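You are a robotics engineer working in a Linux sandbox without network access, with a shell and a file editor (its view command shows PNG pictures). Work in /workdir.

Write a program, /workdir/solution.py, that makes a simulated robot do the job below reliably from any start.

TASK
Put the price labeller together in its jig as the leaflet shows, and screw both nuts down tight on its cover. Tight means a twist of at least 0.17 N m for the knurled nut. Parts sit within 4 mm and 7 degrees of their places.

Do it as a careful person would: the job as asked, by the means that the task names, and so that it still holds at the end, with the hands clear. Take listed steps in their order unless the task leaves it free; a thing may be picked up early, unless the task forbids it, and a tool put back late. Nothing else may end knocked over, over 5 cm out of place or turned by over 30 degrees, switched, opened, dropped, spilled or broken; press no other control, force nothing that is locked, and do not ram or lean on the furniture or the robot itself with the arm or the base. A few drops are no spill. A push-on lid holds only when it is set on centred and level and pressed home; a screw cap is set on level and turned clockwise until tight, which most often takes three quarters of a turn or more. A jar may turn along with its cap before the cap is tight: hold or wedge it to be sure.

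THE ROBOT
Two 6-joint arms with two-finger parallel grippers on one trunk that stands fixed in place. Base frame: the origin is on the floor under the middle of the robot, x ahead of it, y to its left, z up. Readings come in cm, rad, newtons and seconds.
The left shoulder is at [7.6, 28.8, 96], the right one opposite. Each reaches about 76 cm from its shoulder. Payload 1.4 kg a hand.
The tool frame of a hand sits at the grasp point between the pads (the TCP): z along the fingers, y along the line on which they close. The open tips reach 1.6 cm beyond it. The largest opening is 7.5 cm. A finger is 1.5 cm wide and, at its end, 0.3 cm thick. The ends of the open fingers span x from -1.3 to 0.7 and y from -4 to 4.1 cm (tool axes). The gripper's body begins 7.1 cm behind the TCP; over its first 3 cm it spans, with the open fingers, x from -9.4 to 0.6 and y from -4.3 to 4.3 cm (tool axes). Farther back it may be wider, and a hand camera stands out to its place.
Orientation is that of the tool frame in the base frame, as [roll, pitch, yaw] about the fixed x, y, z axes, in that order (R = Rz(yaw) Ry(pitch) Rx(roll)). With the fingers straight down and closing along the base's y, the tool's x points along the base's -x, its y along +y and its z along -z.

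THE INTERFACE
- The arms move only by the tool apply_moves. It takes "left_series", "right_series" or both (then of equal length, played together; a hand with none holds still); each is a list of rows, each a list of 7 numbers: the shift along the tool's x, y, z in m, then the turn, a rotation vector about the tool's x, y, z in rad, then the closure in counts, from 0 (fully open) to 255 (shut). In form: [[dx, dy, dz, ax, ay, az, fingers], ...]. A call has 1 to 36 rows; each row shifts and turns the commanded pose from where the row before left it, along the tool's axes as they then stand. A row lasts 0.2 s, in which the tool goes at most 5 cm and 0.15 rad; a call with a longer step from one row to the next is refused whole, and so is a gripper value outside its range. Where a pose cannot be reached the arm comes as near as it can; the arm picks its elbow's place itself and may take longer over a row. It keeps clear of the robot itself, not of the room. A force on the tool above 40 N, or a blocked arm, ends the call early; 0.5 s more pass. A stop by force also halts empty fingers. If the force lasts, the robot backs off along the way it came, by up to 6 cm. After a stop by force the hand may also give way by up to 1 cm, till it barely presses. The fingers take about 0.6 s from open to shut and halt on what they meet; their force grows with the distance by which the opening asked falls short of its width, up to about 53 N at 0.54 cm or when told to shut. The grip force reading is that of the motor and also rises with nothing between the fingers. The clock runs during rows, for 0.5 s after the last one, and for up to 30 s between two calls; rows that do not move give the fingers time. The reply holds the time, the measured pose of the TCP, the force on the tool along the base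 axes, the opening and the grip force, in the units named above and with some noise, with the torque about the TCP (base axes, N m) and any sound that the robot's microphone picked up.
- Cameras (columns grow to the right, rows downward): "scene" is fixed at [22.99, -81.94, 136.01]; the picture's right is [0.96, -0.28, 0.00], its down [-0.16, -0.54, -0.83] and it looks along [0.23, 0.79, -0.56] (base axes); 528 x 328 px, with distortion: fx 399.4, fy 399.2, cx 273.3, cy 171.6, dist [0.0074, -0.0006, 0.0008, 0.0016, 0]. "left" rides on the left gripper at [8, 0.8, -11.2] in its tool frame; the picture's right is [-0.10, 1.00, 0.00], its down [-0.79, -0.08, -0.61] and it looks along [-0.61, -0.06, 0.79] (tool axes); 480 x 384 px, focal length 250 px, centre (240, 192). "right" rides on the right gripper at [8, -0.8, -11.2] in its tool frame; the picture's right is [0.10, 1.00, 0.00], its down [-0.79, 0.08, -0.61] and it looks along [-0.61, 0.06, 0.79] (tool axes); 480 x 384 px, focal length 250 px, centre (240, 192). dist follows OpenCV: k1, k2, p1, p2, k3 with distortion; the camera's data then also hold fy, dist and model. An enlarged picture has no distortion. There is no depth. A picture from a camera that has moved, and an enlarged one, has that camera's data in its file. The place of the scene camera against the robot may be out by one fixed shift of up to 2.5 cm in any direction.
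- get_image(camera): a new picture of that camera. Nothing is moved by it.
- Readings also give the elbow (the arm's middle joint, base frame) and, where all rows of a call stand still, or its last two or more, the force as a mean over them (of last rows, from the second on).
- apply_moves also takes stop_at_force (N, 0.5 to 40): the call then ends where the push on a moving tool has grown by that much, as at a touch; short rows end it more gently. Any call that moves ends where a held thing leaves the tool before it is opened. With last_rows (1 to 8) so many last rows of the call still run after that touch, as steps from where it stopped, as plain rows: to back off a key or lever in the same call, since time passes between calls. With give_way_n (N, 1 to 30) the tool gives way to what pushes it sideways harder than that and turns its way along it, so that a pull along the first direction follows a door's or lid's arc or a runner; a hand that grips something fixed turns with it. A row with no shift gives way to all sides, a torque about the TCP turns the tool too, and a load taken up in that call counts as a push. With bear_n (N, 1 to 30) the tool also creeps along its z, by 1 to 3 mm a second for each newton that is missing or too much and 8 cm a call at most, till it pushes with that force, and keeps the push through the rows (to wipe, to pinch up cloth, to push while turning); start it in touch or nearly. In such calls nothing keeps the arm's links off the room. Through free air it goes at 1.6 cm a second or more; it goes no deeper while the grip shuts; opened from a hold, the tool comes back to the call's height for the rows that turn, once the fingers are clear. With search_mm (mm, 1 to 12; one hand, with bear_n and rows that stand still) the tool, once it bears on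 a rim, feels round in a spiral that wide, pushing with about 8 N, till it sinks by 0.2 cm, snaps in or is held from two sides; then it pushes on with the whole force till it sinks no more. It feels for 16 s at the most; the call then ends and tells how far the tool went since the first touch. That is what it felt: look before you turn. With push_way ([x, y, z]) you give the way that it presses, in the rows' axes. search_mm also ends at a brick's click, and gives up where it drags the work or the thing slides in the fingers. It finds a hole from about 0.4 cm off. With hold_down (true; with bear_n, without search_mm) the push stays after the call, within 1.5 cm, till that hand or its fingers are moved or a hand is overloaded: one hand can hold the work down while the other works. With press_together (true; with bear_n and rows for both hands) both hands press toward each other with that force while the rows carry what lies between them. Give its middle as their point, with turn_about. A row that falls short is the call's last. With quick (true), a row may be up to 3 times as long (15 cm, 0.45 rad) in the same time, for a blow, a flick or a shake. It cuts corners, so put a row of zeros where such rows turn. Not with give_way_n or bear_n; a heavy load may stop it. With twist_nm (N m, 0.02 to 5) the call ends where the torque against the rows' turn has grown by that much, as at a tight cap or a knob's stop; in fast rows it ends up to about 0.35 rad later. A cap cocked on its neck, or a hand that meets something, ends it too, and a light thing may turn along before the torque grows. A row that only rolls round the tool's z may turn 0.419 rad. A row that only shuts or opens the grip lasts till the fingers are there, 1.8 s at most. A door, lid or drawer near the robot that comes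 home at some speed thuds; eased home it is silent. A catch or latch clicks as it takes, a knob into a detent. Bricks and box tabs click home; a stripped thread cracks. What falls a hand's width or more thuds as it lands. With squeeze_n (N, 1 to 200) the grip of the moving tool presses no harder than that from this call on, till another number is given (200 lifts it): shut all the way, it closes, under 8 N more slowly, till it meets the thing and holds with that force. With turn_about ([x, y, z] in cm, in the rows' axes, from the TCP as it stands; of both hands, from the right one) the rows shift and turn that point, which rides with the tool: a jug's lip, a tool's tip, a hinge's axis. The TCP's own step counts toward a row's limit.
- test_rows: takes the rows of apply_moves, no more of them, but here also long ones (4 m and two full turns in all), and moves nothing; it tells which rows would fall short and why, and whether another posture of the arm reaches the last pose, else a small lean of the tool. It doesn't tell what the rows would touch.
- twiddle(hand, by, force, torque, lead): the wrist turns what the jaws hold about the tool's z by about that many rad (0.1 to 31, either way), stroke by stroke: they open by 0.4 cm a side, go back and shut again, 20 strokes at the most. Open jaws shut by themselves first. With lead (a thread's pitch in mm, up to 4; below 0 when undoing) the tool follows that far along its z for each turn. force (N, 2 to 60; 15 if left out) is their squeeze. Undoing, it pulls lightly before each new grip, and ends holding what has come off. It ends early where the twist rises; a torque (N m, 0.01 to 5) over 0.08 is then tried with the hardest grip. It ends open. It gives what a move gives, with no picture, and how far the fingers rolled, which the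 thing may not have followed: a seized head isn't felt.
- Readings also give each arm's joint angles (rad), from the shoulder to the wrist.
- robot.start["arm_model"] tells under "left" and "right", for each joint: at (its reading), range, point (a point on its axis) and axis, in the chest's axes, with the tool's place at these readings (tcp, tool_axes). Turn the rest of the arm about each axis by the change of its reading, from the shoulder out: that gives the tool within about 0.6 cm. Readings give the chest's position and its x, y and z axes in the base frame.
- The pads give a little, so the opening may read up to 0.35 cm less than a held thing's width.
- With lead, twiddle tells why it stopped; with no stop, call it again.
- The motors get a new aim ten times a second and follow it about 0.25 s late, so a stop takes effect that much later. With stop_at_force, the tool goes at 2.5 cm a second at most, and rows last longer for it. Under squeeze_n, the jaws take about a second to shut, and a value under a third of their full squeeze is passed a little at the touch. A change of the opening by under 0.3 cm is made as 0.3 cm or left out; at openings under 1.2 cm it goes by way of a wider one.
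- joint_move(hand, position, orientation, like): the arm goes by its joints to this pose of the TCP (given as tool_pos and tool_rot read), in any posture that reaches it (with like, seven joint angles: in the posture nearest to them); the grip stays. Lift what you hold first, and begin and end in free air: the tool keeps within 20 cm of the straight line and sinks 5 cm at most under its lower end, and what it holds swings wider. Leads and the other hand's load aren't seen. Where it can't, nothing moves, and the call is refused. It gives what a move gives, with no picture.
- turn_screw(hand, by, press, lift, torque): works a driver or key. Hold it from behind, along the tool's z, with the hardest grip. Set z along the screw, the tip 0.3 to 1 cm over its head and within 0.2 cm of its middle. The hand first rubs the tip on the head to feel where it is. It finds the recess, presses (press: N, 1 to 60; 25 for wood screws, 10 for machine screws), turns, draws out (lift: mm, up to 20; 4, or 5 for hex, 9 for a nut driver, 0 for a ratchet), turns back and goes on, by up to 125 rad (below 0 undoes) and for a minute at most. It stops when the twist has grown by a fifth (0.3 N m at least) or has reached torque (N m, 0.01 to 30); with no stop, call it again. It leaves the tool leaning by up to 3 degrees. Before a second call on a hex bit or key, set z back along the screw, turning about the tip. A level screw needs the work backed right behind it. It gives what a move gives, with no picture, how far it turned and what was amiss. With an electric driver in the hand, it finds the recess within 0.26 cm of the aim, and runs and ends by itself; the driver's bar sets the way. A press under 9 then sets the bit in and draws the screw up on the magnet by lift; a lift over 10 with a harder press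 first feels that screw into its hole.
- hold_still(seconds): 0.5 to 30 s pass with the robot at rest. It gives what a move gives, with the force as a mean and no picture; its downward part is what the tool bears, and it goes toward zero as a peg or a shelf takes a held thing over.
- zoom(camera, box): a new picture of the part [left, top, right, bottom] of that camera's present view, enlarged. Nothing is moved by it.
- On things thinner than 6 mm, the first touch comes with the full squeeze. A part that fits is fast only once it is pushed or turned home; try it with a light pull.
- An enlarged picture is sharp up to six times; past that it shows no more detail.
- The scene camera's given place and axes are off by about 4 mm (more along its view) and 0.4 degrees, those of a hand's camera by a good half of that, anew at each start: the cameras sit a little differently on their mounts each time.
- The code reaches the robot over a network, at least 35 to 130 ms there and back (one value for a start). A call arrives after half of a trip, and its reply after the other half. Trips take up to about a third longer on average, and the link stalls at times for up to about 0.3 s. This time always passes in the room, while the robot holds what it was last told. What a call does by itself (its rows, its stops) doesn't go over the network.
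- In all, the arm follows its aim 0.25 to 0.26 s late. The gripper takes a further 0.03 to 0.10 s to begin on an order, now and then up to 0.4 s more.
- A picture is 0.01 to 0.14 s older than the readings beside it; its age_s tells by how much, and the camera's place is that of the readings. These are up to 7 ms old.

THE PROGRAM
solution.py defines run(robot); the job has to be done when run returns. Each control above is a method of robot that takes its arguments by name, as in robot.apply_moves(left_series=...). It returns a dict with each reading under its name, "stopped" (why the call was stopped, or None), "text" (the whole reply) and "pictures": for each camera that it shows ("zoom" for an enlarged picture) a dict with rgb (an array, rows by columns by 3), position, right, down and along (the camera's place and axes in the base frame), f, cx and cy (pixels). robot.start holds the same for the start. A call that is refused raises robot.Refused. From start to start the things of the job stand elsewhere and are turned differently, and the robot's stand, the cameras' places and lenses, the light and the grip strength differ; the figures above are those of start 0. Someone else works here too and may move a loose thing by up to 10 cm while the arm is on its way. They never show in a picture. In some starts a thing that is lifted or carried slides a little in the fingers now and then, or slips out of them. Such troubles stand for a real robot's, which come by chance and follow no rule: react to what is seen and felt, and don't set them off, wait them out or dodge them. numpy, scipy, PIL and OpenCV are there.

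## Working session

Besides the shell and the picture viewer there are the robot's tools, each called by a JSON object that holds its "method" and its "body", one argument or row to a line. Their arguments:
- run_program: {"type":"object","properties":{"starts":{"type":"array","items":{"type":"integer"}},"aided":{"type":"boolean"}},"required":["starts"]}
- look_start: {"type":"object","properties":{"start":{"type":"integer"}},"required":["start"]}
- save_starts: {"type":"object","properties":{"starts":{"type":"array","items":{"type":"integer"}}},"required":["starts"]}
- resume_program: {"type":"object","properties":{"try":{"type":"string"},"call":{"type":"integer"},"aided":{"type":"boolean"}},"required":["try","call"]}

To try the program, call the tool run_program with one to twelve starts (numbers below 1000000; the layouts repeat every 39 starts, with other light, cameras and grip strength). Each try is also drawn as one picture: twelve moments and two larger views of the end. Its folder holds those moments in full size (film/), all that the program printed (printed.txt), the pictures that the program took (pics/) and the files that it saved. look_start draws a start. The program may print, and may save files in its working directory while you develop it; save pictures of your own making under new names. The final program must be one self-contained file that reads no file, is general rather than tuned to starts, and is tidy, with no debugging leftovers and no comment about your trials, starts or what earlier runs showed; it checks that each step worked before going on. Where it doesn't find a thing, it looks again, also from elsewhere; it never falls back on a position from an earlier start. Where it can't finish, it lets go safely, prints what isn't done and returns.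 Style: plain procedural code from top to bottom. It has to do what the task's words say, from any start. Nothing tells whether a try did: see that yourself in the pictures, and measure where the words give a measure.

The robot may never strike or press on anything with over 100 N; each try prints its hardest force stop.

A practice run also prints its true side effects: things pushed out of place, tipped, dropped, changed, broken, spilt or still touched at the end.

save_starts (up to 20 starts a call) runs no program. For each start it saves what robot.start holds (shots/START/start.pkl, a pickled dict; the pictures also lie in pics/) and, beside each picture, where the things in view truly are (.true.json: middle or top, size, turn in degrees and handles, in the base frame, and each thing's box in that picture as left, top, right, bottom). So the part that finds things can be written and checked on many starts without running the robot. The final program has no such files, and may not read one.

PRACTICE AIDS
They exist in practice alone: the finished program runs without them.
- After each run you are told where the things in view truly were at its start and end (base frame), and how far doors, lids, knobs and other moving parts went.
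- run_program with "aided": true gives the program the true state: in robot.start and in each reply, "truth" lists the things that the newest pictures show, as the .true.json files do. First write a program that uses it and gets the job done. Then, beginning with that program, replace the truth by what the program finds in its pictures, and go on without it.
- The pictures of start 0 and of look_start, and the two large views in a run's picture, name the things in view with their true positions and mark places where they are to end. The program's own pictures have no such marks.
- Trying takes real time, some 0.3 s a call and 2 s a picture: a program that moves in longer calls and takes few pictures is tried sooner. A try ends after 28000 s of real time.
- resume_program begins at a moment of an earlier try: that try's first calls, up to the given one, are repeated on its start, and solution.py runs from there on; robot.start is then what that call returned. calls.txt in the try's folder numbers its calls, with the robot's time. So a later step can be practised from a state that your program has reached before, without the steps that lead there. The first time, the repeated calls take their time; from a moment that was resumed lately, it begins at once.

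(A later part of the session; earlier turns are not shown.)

```bash
cd /workdir; cat src/i_nuts.py src/y_scene.py src/z_run.py src/e_jig.py; cat harness.py dev_full.py dev_drop.py; cat lg.sh ev.sh
```

```text
# ---------------------------------------------------------------- screwing the nuts down

NUT_OPENING, TIGHT = 3.6, 0.32


def rolled(pose, centre, angle):
    """The pose turned clockwise about the upright line through the centre."""
    return nudged(pose, np.r_[0, 0, 0, -angle * UP], centre)


def stroke(arm, start, centre, first, last, **options):
    """Swing the hand about the upright line through the centre, between two clockwise angles from the start."""
    *via, goal = [rolled(start, centre, angle) for angle in np.linspace(first, last, 2 + int(abs(last - first) / 0.2))[1:]]
    return move(arm, goal, 2.0, via, **options)


def plan_strokes(scene, nut):
    """The arm, its first pose and the angle for the longest strokes on the nut; None if no hand has room there."""
    centre, things = np.r_[nut["pose"][:2, 3], TABLE + NUT_DOWN], others(scene["things"], nut)
    best = (0.0, None)
    for arm in scene["arms"]:
        for pitch in np.radians(np.arange(10, 55, 5)):
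            poses = [flat(*centre, bearing(arm, centre) + yaw) @ tip_pose(pitch, 0.38) for yaw in np.linspace(1.2, -1.2, 25)]
            free, count = ndimage.label([reachable(arm, pose, 0.1) and reachable(arm, shifted(pose, 4 * UP), 0.05)
                                         and room(things, hand_shape(NUT_OPENING), pose) > 0.2 for pose in poses])
            for run in [np.flatnonzero(free == label + 1) for label in range(count)]:
                span = 0.1 * (len(run) - 1)
                if span > 0.55 and span + 2 - 1.5 * pitch > best[0]:
                    best = (span + 2 - 1.5 * pitch, (arm, poses[run[0]], span))
    return best[1]


def straddle(scene, arm, nut, start, span):
    """Bring the open fingers round the nut, halfway through a stroke. Gives the stroke's first pose and its centre."""
    centre = nut["pose"][:3, 3]
    start = shifted(start, max(0.0, nut_height(nut)) * UP)
    goal = rolled(start, centre, span / 2)
    set_fingers(take_turn(scene, arm), NUT_OPENING)
    if swing(arm, lifted(goal)) or approach(arm, shifted(goal, 1.7 * UP)):
        return None
    seen = sight_part(scene, arm, nut, nut["pose"], [0.2, 0.2, 0.1, 0.005, 0.005, 0.005], 0.45)
    if seen is None:
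        return None
    shift = seen[:3, 3] - centre
    if approach(arm, shifted(goal, shift + 1.7 * UP)) or not settle(arm, shifted(goal, shift), 0.1, 0.28):
        return None
    return shifted(start, shift), centre + shift


def grip_nut(arm, squeeze):
    set_fingers(arm, 0, squeeze)
    return abs(arm["width"] - 2.28) < 0.25


def feel_twist(arm, start, centre, span, friction, before=0.0):
    """Make a stroke in steps, till the nut is tight. Gives the angle reached and the twists beyond friction."""
    at, twists = 0.0, [0.0]
    while at < span and np.mean(twists[-2:]) < TIGHT:
        step = 0.3 if max(before, twists[-1]) < 0.13 else 0.07 if twists[-1] < TIGHT else 0.01
        if stroke(arm, start, centre, at, min(span, at + step), rest=3) or arm["width"] < 2:
            break
        at = min(span, at + step)
        twists.append(arm["torque"][2] - friction)
    return at, twists


def screw(arm, start, centre, span, height):
    """Turn the nut stroke by stroke, following it down. It ends "tight", "halted" or still turning "free"."""
    if stroke(arm, start, centre, span / 2, 0):
        return "halted"
    at, twists = feel_twist(arm, start, centre, span, 0.0)
    friction, sink, twists = np.median(twists[1:] or [0.0]), span * LEAD / (2 * np.pi), [0.0]
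    for left in np.arange(height, -2.5 * LEAD, -sink):
        pose = shifted(start, (max(left, 0.0) - height) * UP)
        if not arm["in_step"] or stroke(arm, pose, centre, at, 0):
            return "halted"
        arm["trail"] = arm["trail"] + 0.5 * (angles_for(arm, pose) - arm["angles"])
        if left > 2.5 * LEAD:
            at = span
            turned = grip_nut(arm, 30) and not stroke(arm, pose, centre, 0, span, twist_nm=0.2)
        else:
            turned = grip_nut(arm, 200)
            at, twists = feel_twist(arm, pose, centre, span, friction, twists[-1]) if turned else (0.0, [0.0])
            if np.mean(twists[-2:]) >= TIGHT:
                stroke(arm, pose, centre, at, at - 0.15)
                return "tight"
        if not turned:
            return "halted"
        set_fingers(arm, NUT_OPENING)
    return "free"


def tighten(scene, nut):
    """Screw the nut down. Tells whether it took the twist and is seen on the cover."""
    idle = 0
    for _ in range(8):
        way = plan_strokes(scene, nut) if assemble(scene, nut) else None
        if way is None:
            return False
        arm, start, span = way
        stance = straddle(scene, arm, nut, start, span)
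        outcome = "halted" if stance is None else screw(arm, *stance, span, max(0.0, nut_height(nut)))
        relax(arm)
        set_fingers(arm, NUT_OPENING)
        rise(scene, arm)
        down = locate(scene, nut, flat(*nut["pose"][:2, 3], TABLE + NUT_DOWN)) and abs(nut_height(nut)) < 0.25
        if down and outcome == "tight":
            return True
        idle += down and outcome == "free"
        if idle == 2:
            idle = 0
            note_upside_down(scene, nut)
    return False

# ---------------------------------------------------------------- the job

SEATS = (("print head", flat(*POCKET, FLOOR - 0.02)), ("ink roller", flat(*ROLLER_PIN, FLOOR)),
         ("feed wheel", flat(*WHEEL_PIN, FLOOR)), ("lever", flat(*LEVER_PIN, FLOOR)), ("spring", flat(*CRADLE, 2.65)),
         ("label roll", flat(*HUB, FLOOR)), ("cover", flat(0, 0, RIM)), ("nut", flat(*STUDS[0], THREAD_START)),
         ("nut", flat(*STUDS[1], THREAD_START)))


def new_scene(robot):
    things = [new_thing("shelf", box_shape(0, 17, -46, 46, 83, 89.3), np.eye(4), 0.3)]
    parts = [{"kind": kind, "shape": SHAPES[kind], "berth": 0.0, "seat": seat, "found": False, "handled": False,
              "done": False, "stops": 0, "looks": 0, "blanks": []} for kind, seat in SEATS]
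    return {"things": things, "arms": [new_arm(robot, name, things) for name in HANDS], "parts": parts, "guesses": [],
            "case missed": 0}


def furnish(scene, jig):
    """Enter the case, and keep the hands off the leaflet behind it and the goods on both sides of the table."""
    scene.update(jig=jig, case=new_thing("case", CASE, jig), leaflet=new_thing("leaflet", LEAFLET, jig @ flat(15, 0, 0), 0.6))
    scene["things"][1:] = [scene["case"], scene["leaflet"], new_thing("goods", box_shape(8, 40, 50, 80, 0, 21), jig, 0.5),
                           new_thing("goods", box_shape(6, 40, -80, -45, 0, 9), jig, 0.5)]


def get_bearings(scene):
    """Find the jig, and learn from it how each arm's readings err."""
    for arm in scene["arms"]:
        park(arm)
    for arm in scene["arms"]:
        own = find_jig(take_turn(scene, arm))
        if own is None:
            return False
        anchored = "jig" in scene
        furnish(scene, scene.get("jig", own))
        jig = learn_errors(arm, scene["jig"], anchored)
        if jig is None:
            return False
        furnish(scene, jig)
        park(arm)
        sight_fingers(arm)
    return True


def share_studs(scene):
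    """Give each nut the stud on its own side."""
    first, second = scene["parts"][-2:]
    if first["found"] and second["found"] and first["pose"][1, 3] < second["pose"][1, 3]:
        first["seat"], second["seat"] = second["seat"], first["seat"]


def do_job(scene):
    """Go through the leaflet's steps. Gives what is not done."""
    parts = scene["parts"]
    inside, cover, nuts = parts[:6], parts[6], parts[7:]
    if not get_bearings(scene):
        return "the case was not found in its jig, so nothing is put together"
    find_furniture(scene)
    survey(scene)
    for part in inside:
        if not assemble(scene, part):
            return f"the {part['kind']} is not in its place, and the later steps are not done"
    for part in inside[:-1]:
        if not check(scene, part):
            return f"the {part['kind']} has left its place, and the cover and nuts are not put on"
    if not assemble(scene, cover):
        return "the cover is not on, and the nuts are not put on"
    share_studs(scene)
    loose = [nut for nut in nuts if not tighten(scene, nut)]
    if loose:
        return f"{len(loose)} of the two nuts could not be screwed down tight"
    if not (locate(scene, cover, cover["pose"]) and is_seated(scene, cover)):
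        return "both nuts are tight, but the cover is not seen to sit right"
    return None


def clear_hands(scene):
    """Put down what a hand still holds, and take both hands away."""
    for arm in scene["arms"]:
        part = arm["load"]
        if part is not None:
            on_stud = part["kind"] == "nut" and height_over(arm, scene["jig"] @ part["seat"]) < 0.4
            if holding(arm) and not on_stud:
                set_down(scene, arm, arm["haven"])
            let_go(scene, arm, 0.6)
        elif arm["closure"] == 255 and arm["width"] > 0.5:
            let_go(scene, arm, 0.6)
        rise(scene, arm)
        park(arm)


def run(robot):
    scene = new_scene(robot)
    try:
        undone = do_job(scene)
    except (robot.Refused, LookupError) as trouble:
        left = ", ".join(part["kind"] for part in scene["parts"] if not part["done"] or part["kind"] == "nut")
        undone = f"{trouble}; still open: {left}"
    clear_hands(scene)
    print("The labeller is put together and both nuts are tight." if undone is None else f"Not done: {undone}.")

# ---------------------------------------------------------------- finding the jig, and learning the arms' errors from it

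def top_view(view, corner, size, height, per_cm):
    """The picture as seen from above on a level plane (rows along x), and which of it the camera sees."""
    x, y = np.meshgrid(*(start + (np.arange(int(span * per_cm)) + 0.5) / per_cm for start, span in zip(corner, size)),
                       indexing="ij")
    points = np.dstack([x, y, 0 * x + height])
    pixels = project(view, points)
    return sample(view["smooth"], pixels), in_picture(view, pixels, 1) & (sample(view["free"], pixels) > 0.99)


def is_orange(rgb):
    red, green, blue = np.moveaxis(rgb, -1, 0)
    return (red > 50) & (green < 0.68 * red) & (blue < 0.5 * red)


def filled(corners, pose, half, per_cm):
    """A square mask, half cm each way, of an outline at a pose."""
    mask = np.zeros((2 * int(half * per_cm) + 1,) * 2, np.float32)
    points = (corners @ pose[:2, :2].T + pose[:2, 3]) * per_cm + int(half * per_cm)
    return cv2.fillPoly(mask, [np.rint(points[:, ::-1] * 16).astype(np.int32)], 1, shift=4)


def guess_jig(view):
    """Where the picture shows the case's orange outline on a dark plate."""
    corner, per_cm = np.array([10.0, -55.0]), 2
    rgb, seen = top_view(view, corner, (90, 110), TABLE + 2, per_cm)
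    orange = (is_orange(rgb) & seen).astype(np.float32)
    dark = ((rgb.max(2) < 0.7 * np.median(rgb.max(2)[seen])) & seen).astype(np.float32) * (1 - orange)
    best = (0, None)
    for yaw in np.radians(np.arange(-180, 180, 8)):
        case = filled(OUTLINE, flat(0, 0, 0, yaw), 16, per_cm)
        plate = filled(rectangle(-7, 7, -14, 14), flat(0, 0, 0, yaw), 16, per_cm) - case
        match = (cv2.filter2D(orange, -1, case / case.sum()) * cv2.filter2D(dark, -1, plate / plate.sum()))
        at = np.unravel_index(match.argmax(), match.shape)
        best = max(best, (match[at], flat(*(corner + (np.array(at) + 0.5) / per_cm), TABLE, yaw)), key=lambda b: b[0])
    return best[1] if best[0] > 0.15 else None


def pose_facing(arm, target, yaw, pitch, distance, ahead=0.28):
    """The tool pose that has the target at this distance from the camera, in the free part of the picture."""
    rotation = hand_turn(yaw, pitch)
    seen = arm["mount"][:3, 3] * (1, 0, 1) + distance * np.array([-np.sin(ahead), 0, np.cos(ahead)])
    return frame(target - rotation @ seen, rotation)


def bearing(arm, point):
    return np.arctan2(point[1] - arm["base"][1], point[0] - arm["base"][0])


def viewpoint(arm, target, distance, aside=0.0, pitch=0.0):
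    """The reachable pose that comes nearest to facing the target in this way."""
    options = [(abs(more) + 0.6 * abs(less * aside) + abs(np.log(farther)), more, less, farther)
               for more in 0.07 * np.arange(-7, 14) for less in (0, 0.25, 0.5, 0.75, 1, -0.4, -0.8)
               for farther in (1, 1.15, 1.35, 0.87) if pitch + more > -0.3]
    for _, more, less, farther in sorted(options):
        pose = pose_facing(arm, target, bearing(arm, target) + aside * (1 - less), pitch + more, distance * farther)
        if pose[2, 3] > TABLE + 8 and reachable(arm, pose, 0.08) and room_for_hand(arm, pose) > 0.9:
            return pose
    return None


def case_corners(jig):
    return carry(jig, [(x, y, z) for x, y in OUTLINE for z in (1, 5)])


def sight_case(arm, jig, doubt, shape=CASE):
    """Where the case is by this arm's reckoning, from a new picture. Doubt is the camera's error in rad."""
    view = look(arm, case_corners(jig), 8 + 250 * doubt)
    eye = view["pose"][:3, 3]
    distance = np.linalg.norm(eye - jig[:3, 3])
    for share in (1, 0.4, 2):
        spread = share * doubt * np.repeat([12, 1], 3)
        pose, score, _ = fit_shape(shape, jig, [view], spread, 1.5 * share * doubt * distance, eye)
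        pose, score, count = fit_shape(shape, pose, [view], np.repeat([0.4, 0.02], 3), 0.4)
        if score > 0.62 and count > 200:
            arm["sightings"].append((arm["angles"].copy(), inverse(pose) @ view["pose"]))
            return pose
    return None


def park(arm):
    swing(arm, frame(arm["base"] + (19, 13 * arm["side"], 4), hand_turn(0.5 * arm["side"], 0.1)))
    arm["parked"] = True


def find_jig(arm):
    """Look over the table until the case shows."""
    for x, y, aside in ((48, 0, 0.5), (48, -12, 0.0), (48, 12, 0.7), (58, 0, 0.3), (38, 0, 0.3)):
        pose = viewpoint(arm, np.array([x, y * -arm["side"], TABLE]), 40, aside * arm["side"])
        if pose is None or swing(arm, pose):
            continue
        view = look(arm)
        guess = guess_jig(view)
        if guess is not None:
            pose = fit_shape(CASE, guess, [view], [1.5, 1.5, 1.5, 0.06, 0.06, 0.06], 2.0)[0]
            pose = sight_case(arm, pose, 0.02)
            if pose is not None:
                return flat(*pose[:2, 3], TABLE, heading(pose))
    return None


def learn_errors(arm, jig, anchored):
    """Look at the case from all round. Gives the jig's pose, or None if too few of the looks fitted."""
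    jig = calibrate(arm, jig, anchored)
    middle = carry(jig, (0, 0, 2))
    for distance, aside, pitch in ((32, 0.4, 0.1), (30, -0.3, 0), (27, -1.2, 0), (25, -1.7, -0.1), (36, -0.8, 0.5),
                                   (34, 0, 0.8), (34, 0.7, 0.55), (25, 1.5, 0), (24, 0.6, -0.1), (26, 0.1, 0.45)):
        pose = viewpoint(arm, middle, distance, aside * arm["side"], pitch)
        if pose is not None and not swing(arm, pose):
            if sight_case(arm, jig, 0.05 / len(arm["sightings"]) ** 0.8) is not None:
                jig = calibrate(arm, jig, anchored)
    return jig if len(arm["sightings"]) > 5 else None


def sight_fingers(arm):
    """Set the tool's frame on the fingertips as the camera sees them."""
    shape = fingertips_shape(arm["width"])
    view = dict(look(arm, carry(tool(arm), shape["points"])), blockers=[])
    pose, score, _ = fit_shape(shape, tool(arm), [view], [0.12, 0.12, 0.12, 1e-4, 1e-4, 1e-4], 0.3)
    if score > 0.6:
        arm["pads"] += (inverse(tool(arm)) @ pose)[:3, 3]
"""dev wrapper: logs what the program does (log.txt), keeps the views (V.pkl), and the scene at checkpoints"""
import lib,os,pickle,time,traceback,numpy as np
from lib import *
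G=vars(lib);S={'calls':0,'views':[],'scene':None,'truth':None,'t':0}
def log(*a):
    with open('log.txt','a') as f: print(f"[{S['calls']}]",*a,file=f)
def r(x,k=10): return '('+','.join(f'{v:.1f}' for v in np.ravel(x)*k)+')'
def drift():
    for t in S['truth']:
        if t['name'] in('ink roller','feed wheel','squeeze lever','labeller case','labeller cover','return spring','print head','label roll') and S['scene'] and any(p['done'] and p['kind'].split()[-1]==t['name'].split()[-1] for p in S['scene']['parts']) or t['name']=='labeller case':
            now=np.r_[t['centre'],t['yaw']];old=S.setdefault('at',{}).setdefault(t['name'],now)
            if np.abs(now-old)[:3].max()>.25 or abs(wrapped(now[3]-old[3],360))>3.5: log('DRIFT',t['name'],old,now,t['tilt']);S['at'][t['name']]=now
def verdict():
    T=[t for ts in S.get('seen',{}).values() for t in ts];c=[t for t in T if t['name']=='labeller case']
    if not c: return 'no truth'
    want={'print head':(1.21,7.69,76.8),'ink roller':(-2.78,9.25,76.7),'feed wheel':(-2.78,5.25,76.7),'squeeze lever':(-3.75,-4.8,76.7),'return spring':(1.39,-5.55,77.3),'label roll':(1.42,1.65,76.8),'labeller cover':(0,0,78.4),'knurled nut':None}
    out=[];c=np.r_[c[0]['centre'][:2],0]
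    for n,w in want.items():
        ts=[t for t in T if t['name']==n]
        if not ts: out.append(n.split()[-1]+' ?')
        for t in ts:
            d=np.linalg.norm(t['centre']-c-w) if w else abs(t['centre'][2]-79.0)*3
            out.append(f"{n.split()[-1]} {d*10:.0f}"+('!!' if d>.33 or (t['tilt']>5 and 'spring' not in n) or (abs(t['yaw']+90)>4 and n in('print head','squeeze lever','labeller cover')) else ''))
    return ' '.join(out)
class Proxy:
    def __init__(s,rb): s.rb=rb;s.start=rb.start;s.Refused=rb.Refused
    def __getattr__(s,n):
        def call(**k):
            if S['calls']>S.get('cap',1100): raise RuntimeError('call cap')
            x=getattr(s.rb,n)(**k);S['calls']+=1;S['last']=x;S['t']=x.get('time_s',S['t'])
            if x.get('truth'): S['truth']=x['truth'];drift();S.setdefault('seen',{}).update({t['name']:[u for u in x['truth'] if u['name']==t['name']] for t in x['truth']})
            if x.get('stopped'): log('STOPPED',n,x['stopped'])
            if 'ound' in x['text'] or 'heard' in x['text']: log('TEXT',[l for l in x['text'].split('\n') if 'ound' in l or 'heard' in l])
            return x
        return call
def wrap(name,after,before=None):
    f=G[name]
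    def g(*a,**k):
        b=before(*a,**k) if before else None
        x=f(*a,**k);after(x,b,*a,**k);return x
    G[name]=g
def short(p): return p['kind'].split()[-1]
def injig(kind,pose):
    q=inverse(S['scene']['jig'])@pose;return f"{r(middle_of(kind,q),1)} y{np.degrees(heading(q)):.0f} T{np.degrees(lean(q)):.0f}"
def a_look(v,b,arm,*a,**k): S['views'].append(dict(call=S['calls'],view={k:x for k,x in v.items() if k in('rgb','pose','f','centre','blockers')},tool=tool(arm),hand=arm['name'],width=arm['width'],truth=S['truth'],fits=[]))
wrap('look',a_look)
def a_fp(x,b,kind,pose,views,*a,**k):
    S['score']=x[1]
    if len(views)==1 and S['views'] and views[0]['rgb'] is S['views'][-1]['view']['rgb']: S['views'][-1]['fits']=[(kind,x[0],x[1],pose)]
wrap('fit_part',a_fp)
wrap('fit_shape',lambda x,b,*a,**k:S.update(fs=max(S.get('fs',(0,0)),x[1:])))
wrap('identify',lambda x,b,kind,*a,**k:log('  identify',kind,f'{x[0]:.2f}',injig(kind,x[1]) if x[1] is not None else ''))
def a_plan(x,b,scene,part):
    if x is None: return log('PLAN',short(part),'none')
    T=x['pose']@x['grasp']['pose'];U=x['goal']@x['grasp']['pose']
    log('PLAN',short(part),x['arm']['name'],f"cost {x['cost']:.1f} pitch {np.degrees(-np.arcsin(T[2,0])):.0f} open {x['opening']:.1f}",'seat' if x['seats'] else 'via '+injig(part['kind'],x['goal']),'q',r(angles_for(x['arm'],T),1),r(angles_for(x['arm'],U),1))
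wrap('plan',a_plan)
wrap('approach',lambda x,b,arm,goal:log('    approach',r(tool(arm)[:3,3]-goal[:3,3]),'rot',r(difference(tool(arm),goal)[3:],1000)))
wrap('move',lambda x,b,arm,goal,*a,**k:len(a)>1 or log('    move',f'z{goal[2,3]-TABLE:.1f}',r(tool(arm)[:3,3]-goal[:3,3]),'F',r(arm['force'],1),f"w{arm['width']:.2f}"))
def a_sp(x,b,scene,arm,part,pose,spread,reach,axes=np.eye(3),*a):
    k=part['kind']
    log('   sight',short(part),f"{S['score']:.2f}",'NONE' if x is None else r(axes.T@(middle_of(k,x)-middle_of(k,pose)))+' deg'+r(axes.T@difference(x,pose)[3:],57.3))
wrap('sight_part',a_sp)
def a_sj(x,b,scene,arm,*a):
    p=tool(arm)[:3,3];log('   jig',f"{S['fs'][0]:.2f} n{S['fs'][1]}",r(carry(x@inverse(scene['jig']),p)-p),'mrad'+r(difference(x,scene['jig'])[3:],1000))
    S['views'][-1]['fits']=[('case',x,S['fs'][0],scene['jig'])]
wrap('sight_jig',a_sj,lambda *a:S.update(fs=(0,0)))
wrap('pick',lambda x,b,scene,part,way:log('  pick',short(part),x,f"w {way['arm']['width']:.2f}/{way['grasp']['width']:.2f}"))
wrap('lifts_case',lambda x,b,*a:x and log('  LIFTS CASE'))
wrap('relax',lambda x,b,arm:log('    relax',r(tool(arm)[:3,3]-b),'F',r(arm['force'],1)),lambda arm:tool(arm)[:3,3])
wrap('feel_round',lambda x,b,arm,*a:log('    feel',r(tool(arm)[:3,3]-arm['goal'][:3,3])))
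wrap('hand_over',lambda x,b,*a:log('  hand_over',x))
wrap('take',lambda x,b,scene,part,way:x or log('  TAKE FAILED',short(part),f"w {way['arm']['width']:.2f}/{way['grasp']['width']:.2f}"))
wrap('insert',lambda x,b,*a:log('  insert',x))
wrap('start_nut',lambda x,b,*a:log('  start_nut',x))
wrap('sight_seat',lambda x,b,scene,arm,seat:log('   off',r((tool(arm)@arm['held']-x)[:3,3])))
wrap('search',lambda x,b,scene,part,*a:log('  SEARCH',short(part),x))
def nut_truth(): return [(x['centre'],x['yaw'],x['tilt']) for x in S['truth'] or [] if 'nut' in x['name']]
wrap('stroke',lambda x,b,arm,start,centre,first,last,**k:'rest' in k or log('    stroke',f'{first:.2f}>{last:.2f} tq {arm["torque"][2]:.2f}',r(tool(arm)[:3,3]-arm['goal'][:3,3]),f"w{arm['width']:.2f}",x or ''))
wrap('plan_strokes',lambda x,b,*a:log('STROKES',x and (x[0]['name'],f'pitch {np.degrees(-np.arcsin(x[1][2,0])):.0f} span {x[2]:.1f}'),nut_truth()))
wrap('screw',lambda x,b,*a:log('  SCREW',x))
wrap('feel_twist',lambda x,b,arm,*a:log('   twist',f'{x[0]:.2f}',r(x[1][1:],100),r(tool(arm)[:3,3]-arm['goal'][:3,3]),f"w{arm['width']:.2f}"))
wrap('tighten',lambda x,b,*a:log('TIGHT' if x else 'NOT TIGHT',nut_truth()))
def snapshot(scene,tag):
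    rb=scene['arms'][0]['robot']
    for a in scene['arms']: a['robot']=None
    pickle.dump(scene,open(f'scene_{tag}.pkl','wb'))
    for a in scene['arms']: a['robot']=rb
    log('SNAP',tag)
def a_as(x,b,scene,part):
    log('DONE' if x else 'FAILED',short(part),r(middle_of(part['kind'],part['pose'])-middle_of(part['kind'],scene['jig']@part['seat'])) if 'pose' in part else '',f"t={S['t']:.0f}");snapshot(scene,[p is part for p in scene['parts']].index(True)+1)
wrap('assemble',a_as)
wrap('new_scene',lambda x,*a:S.update(scene=x))
wrap('survey',lambda x,b,scene:snapshot(scene,0))
def restore(robot,path):
    sc=pickle.load(open(path,'rb'));S['scene']=sc
    for a in sc['arms']: a['robot']=robot;a.setdefault('mishaps',[])
    sc.setdefault('case missed',0)
    for p in sc['parts']: p.setdefault('blanks',[]);p.setdefault('looks',0)
    for p,(k,seat) in zip(sc['parts'],SEATS): p['shape']=SHAPES[k];p['seat']=seat;p.setdefault('run down',False);p.setdefault('done',lib.is_seated(sc,p))
    return sc
def go(robot,body):
    try: body(Proxy(robot))
    except Exception: log(traceback.format_exc());print(traceback.format_exc())
    print('VERDICT',verdict(),S['calls']);log('VERDICT',verdict())
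    pickle.dump(S['views'],open('V.pkl','wb'))
def resync(sc,robot):
    for a in sc['arms']:
        take_readings(a,robot.start);a.update(command=a['angles'].copy(),goal=tool(a),in_step=False,parked=False,load=None,closure=int(np.clip(round(255*(1-a['width']/7.5)),0,255)))
# ---- dev only: let a carried part fall, to practise the recovery
def arm_drops(kinds,seed,lo=.1,hi=.95):
    rnd=np.random.default_rng(seed);S['drops']={k:rnd.uniform(lo,hi) for k in kinds}
    f=G['play'];sw=G['swing']
    def swing(arm,goal):
        if arm['load'] is not None and arm['load']['kind'] in S['drops'] and arm['in_step'] and np.linalg.norm(goal[:3,3]-arm['goal'][:3,3])>5: S['drop_now']=S['drops'].pop(arm['load']['kind'])
        return sw(arm,goal)
    def play(arm,path,rest=1,**o):
        share=S.pop('drop_now',None)
        if share is None: return f(arm,path,rest,**o)
        k=max(1,int(share*len(path))-1);f(arm,path[:k],0,**o)
        arm['closure']=int(255*(1-(arm['width']+.6)/7.5));f(arm,path[k:k+2],1);arm['closure']=255;f(arm,[],3)
        log('DROP',short(arm['load']),injig(arm['load']['kind'],tool(arm)@arm['held']))
        arm.update(goal=tool(arm),in_step=False);return 'dev drop'
    G['play']=play;G['swing']=swing
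def true_of(part):
    c=S['scene']['jig'];return [(r(carry(inverse(c),t['centre']),1),t['tilt']) for t in S['truth'] or [] if t['name'].split()[-1]==short(part)]
wrap('locate',lambda x,b,scene,part,pose:log('  LOCATED',short(part),x,true_of(part)))
import sys; sys.path.insert(0,'/workdir')
from harness import *
def run(robot): go(robot,lib.run)
import sys; sys.path.insert(0,'/workdir')
from harness import *
def body(robot):
    S['cap']=1500
    arm_drops(list(SHAPES),int(abs(robot.start['left_tool_pos'][0])*1000),.12,.55)
    sc=lib.new_scene(robot);lib.get_bearings(sc);lib.find_furniture(sc);lib.survey(sc);out=[]
    for k,part in enumerate(sc['parts'][:8]):
        if k==7: lib.share_studs(sc)
        c=S['calls'];ok=lib.assemble(sc,part);out.append(f"{short(part)} {'ok' if ok else 'FAIL'} {S['calls']-c}")
        if not ok and part['found'] and on_jig(sc,middle_of(part['kind'],part['pose']),-2): break
    print(', '.join(out));lib.clear_hands(sc)
def run(robot): go(robot,body)
#!/bin/bash
# lg.sh run start [from] [to] [pattern]
awk -v a=${3:-0} -v b=${4:-99999} '{c=substr($1,2)+0} c>=a&&c<=b' runs/$(printf %03d $1)_start$2/log.txt | grep -E "${5:-.}" | sed -E 's/ q \(.*//; s/  +/ /g; s/ rot \(.*//' | cut -c1-${W:-130}
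#!/bin/bash
# ev.sh run : notable events per start
for d in runs/$(printf %03d $1)_start*; do echo "== ${d##*start}: $(grep -E 'LIFTS|DRIFT labeller|TAKE FAILED|SEARCH|STOPPED|TEXT|False|NOT TIGHT|PLAN .* none|NONE|FAILED|Error' $d/log.txt | sed -E 's/STOPPED apply_moves stopped in row [0-9]+ \((left|right) hand\): (.{22}).*/STOP \2/; s/ w [0-9.\/]+//; s/  +/ /g' | cut -c1-50 | head -${2:-12} | tr '\n' ';')"; done
```

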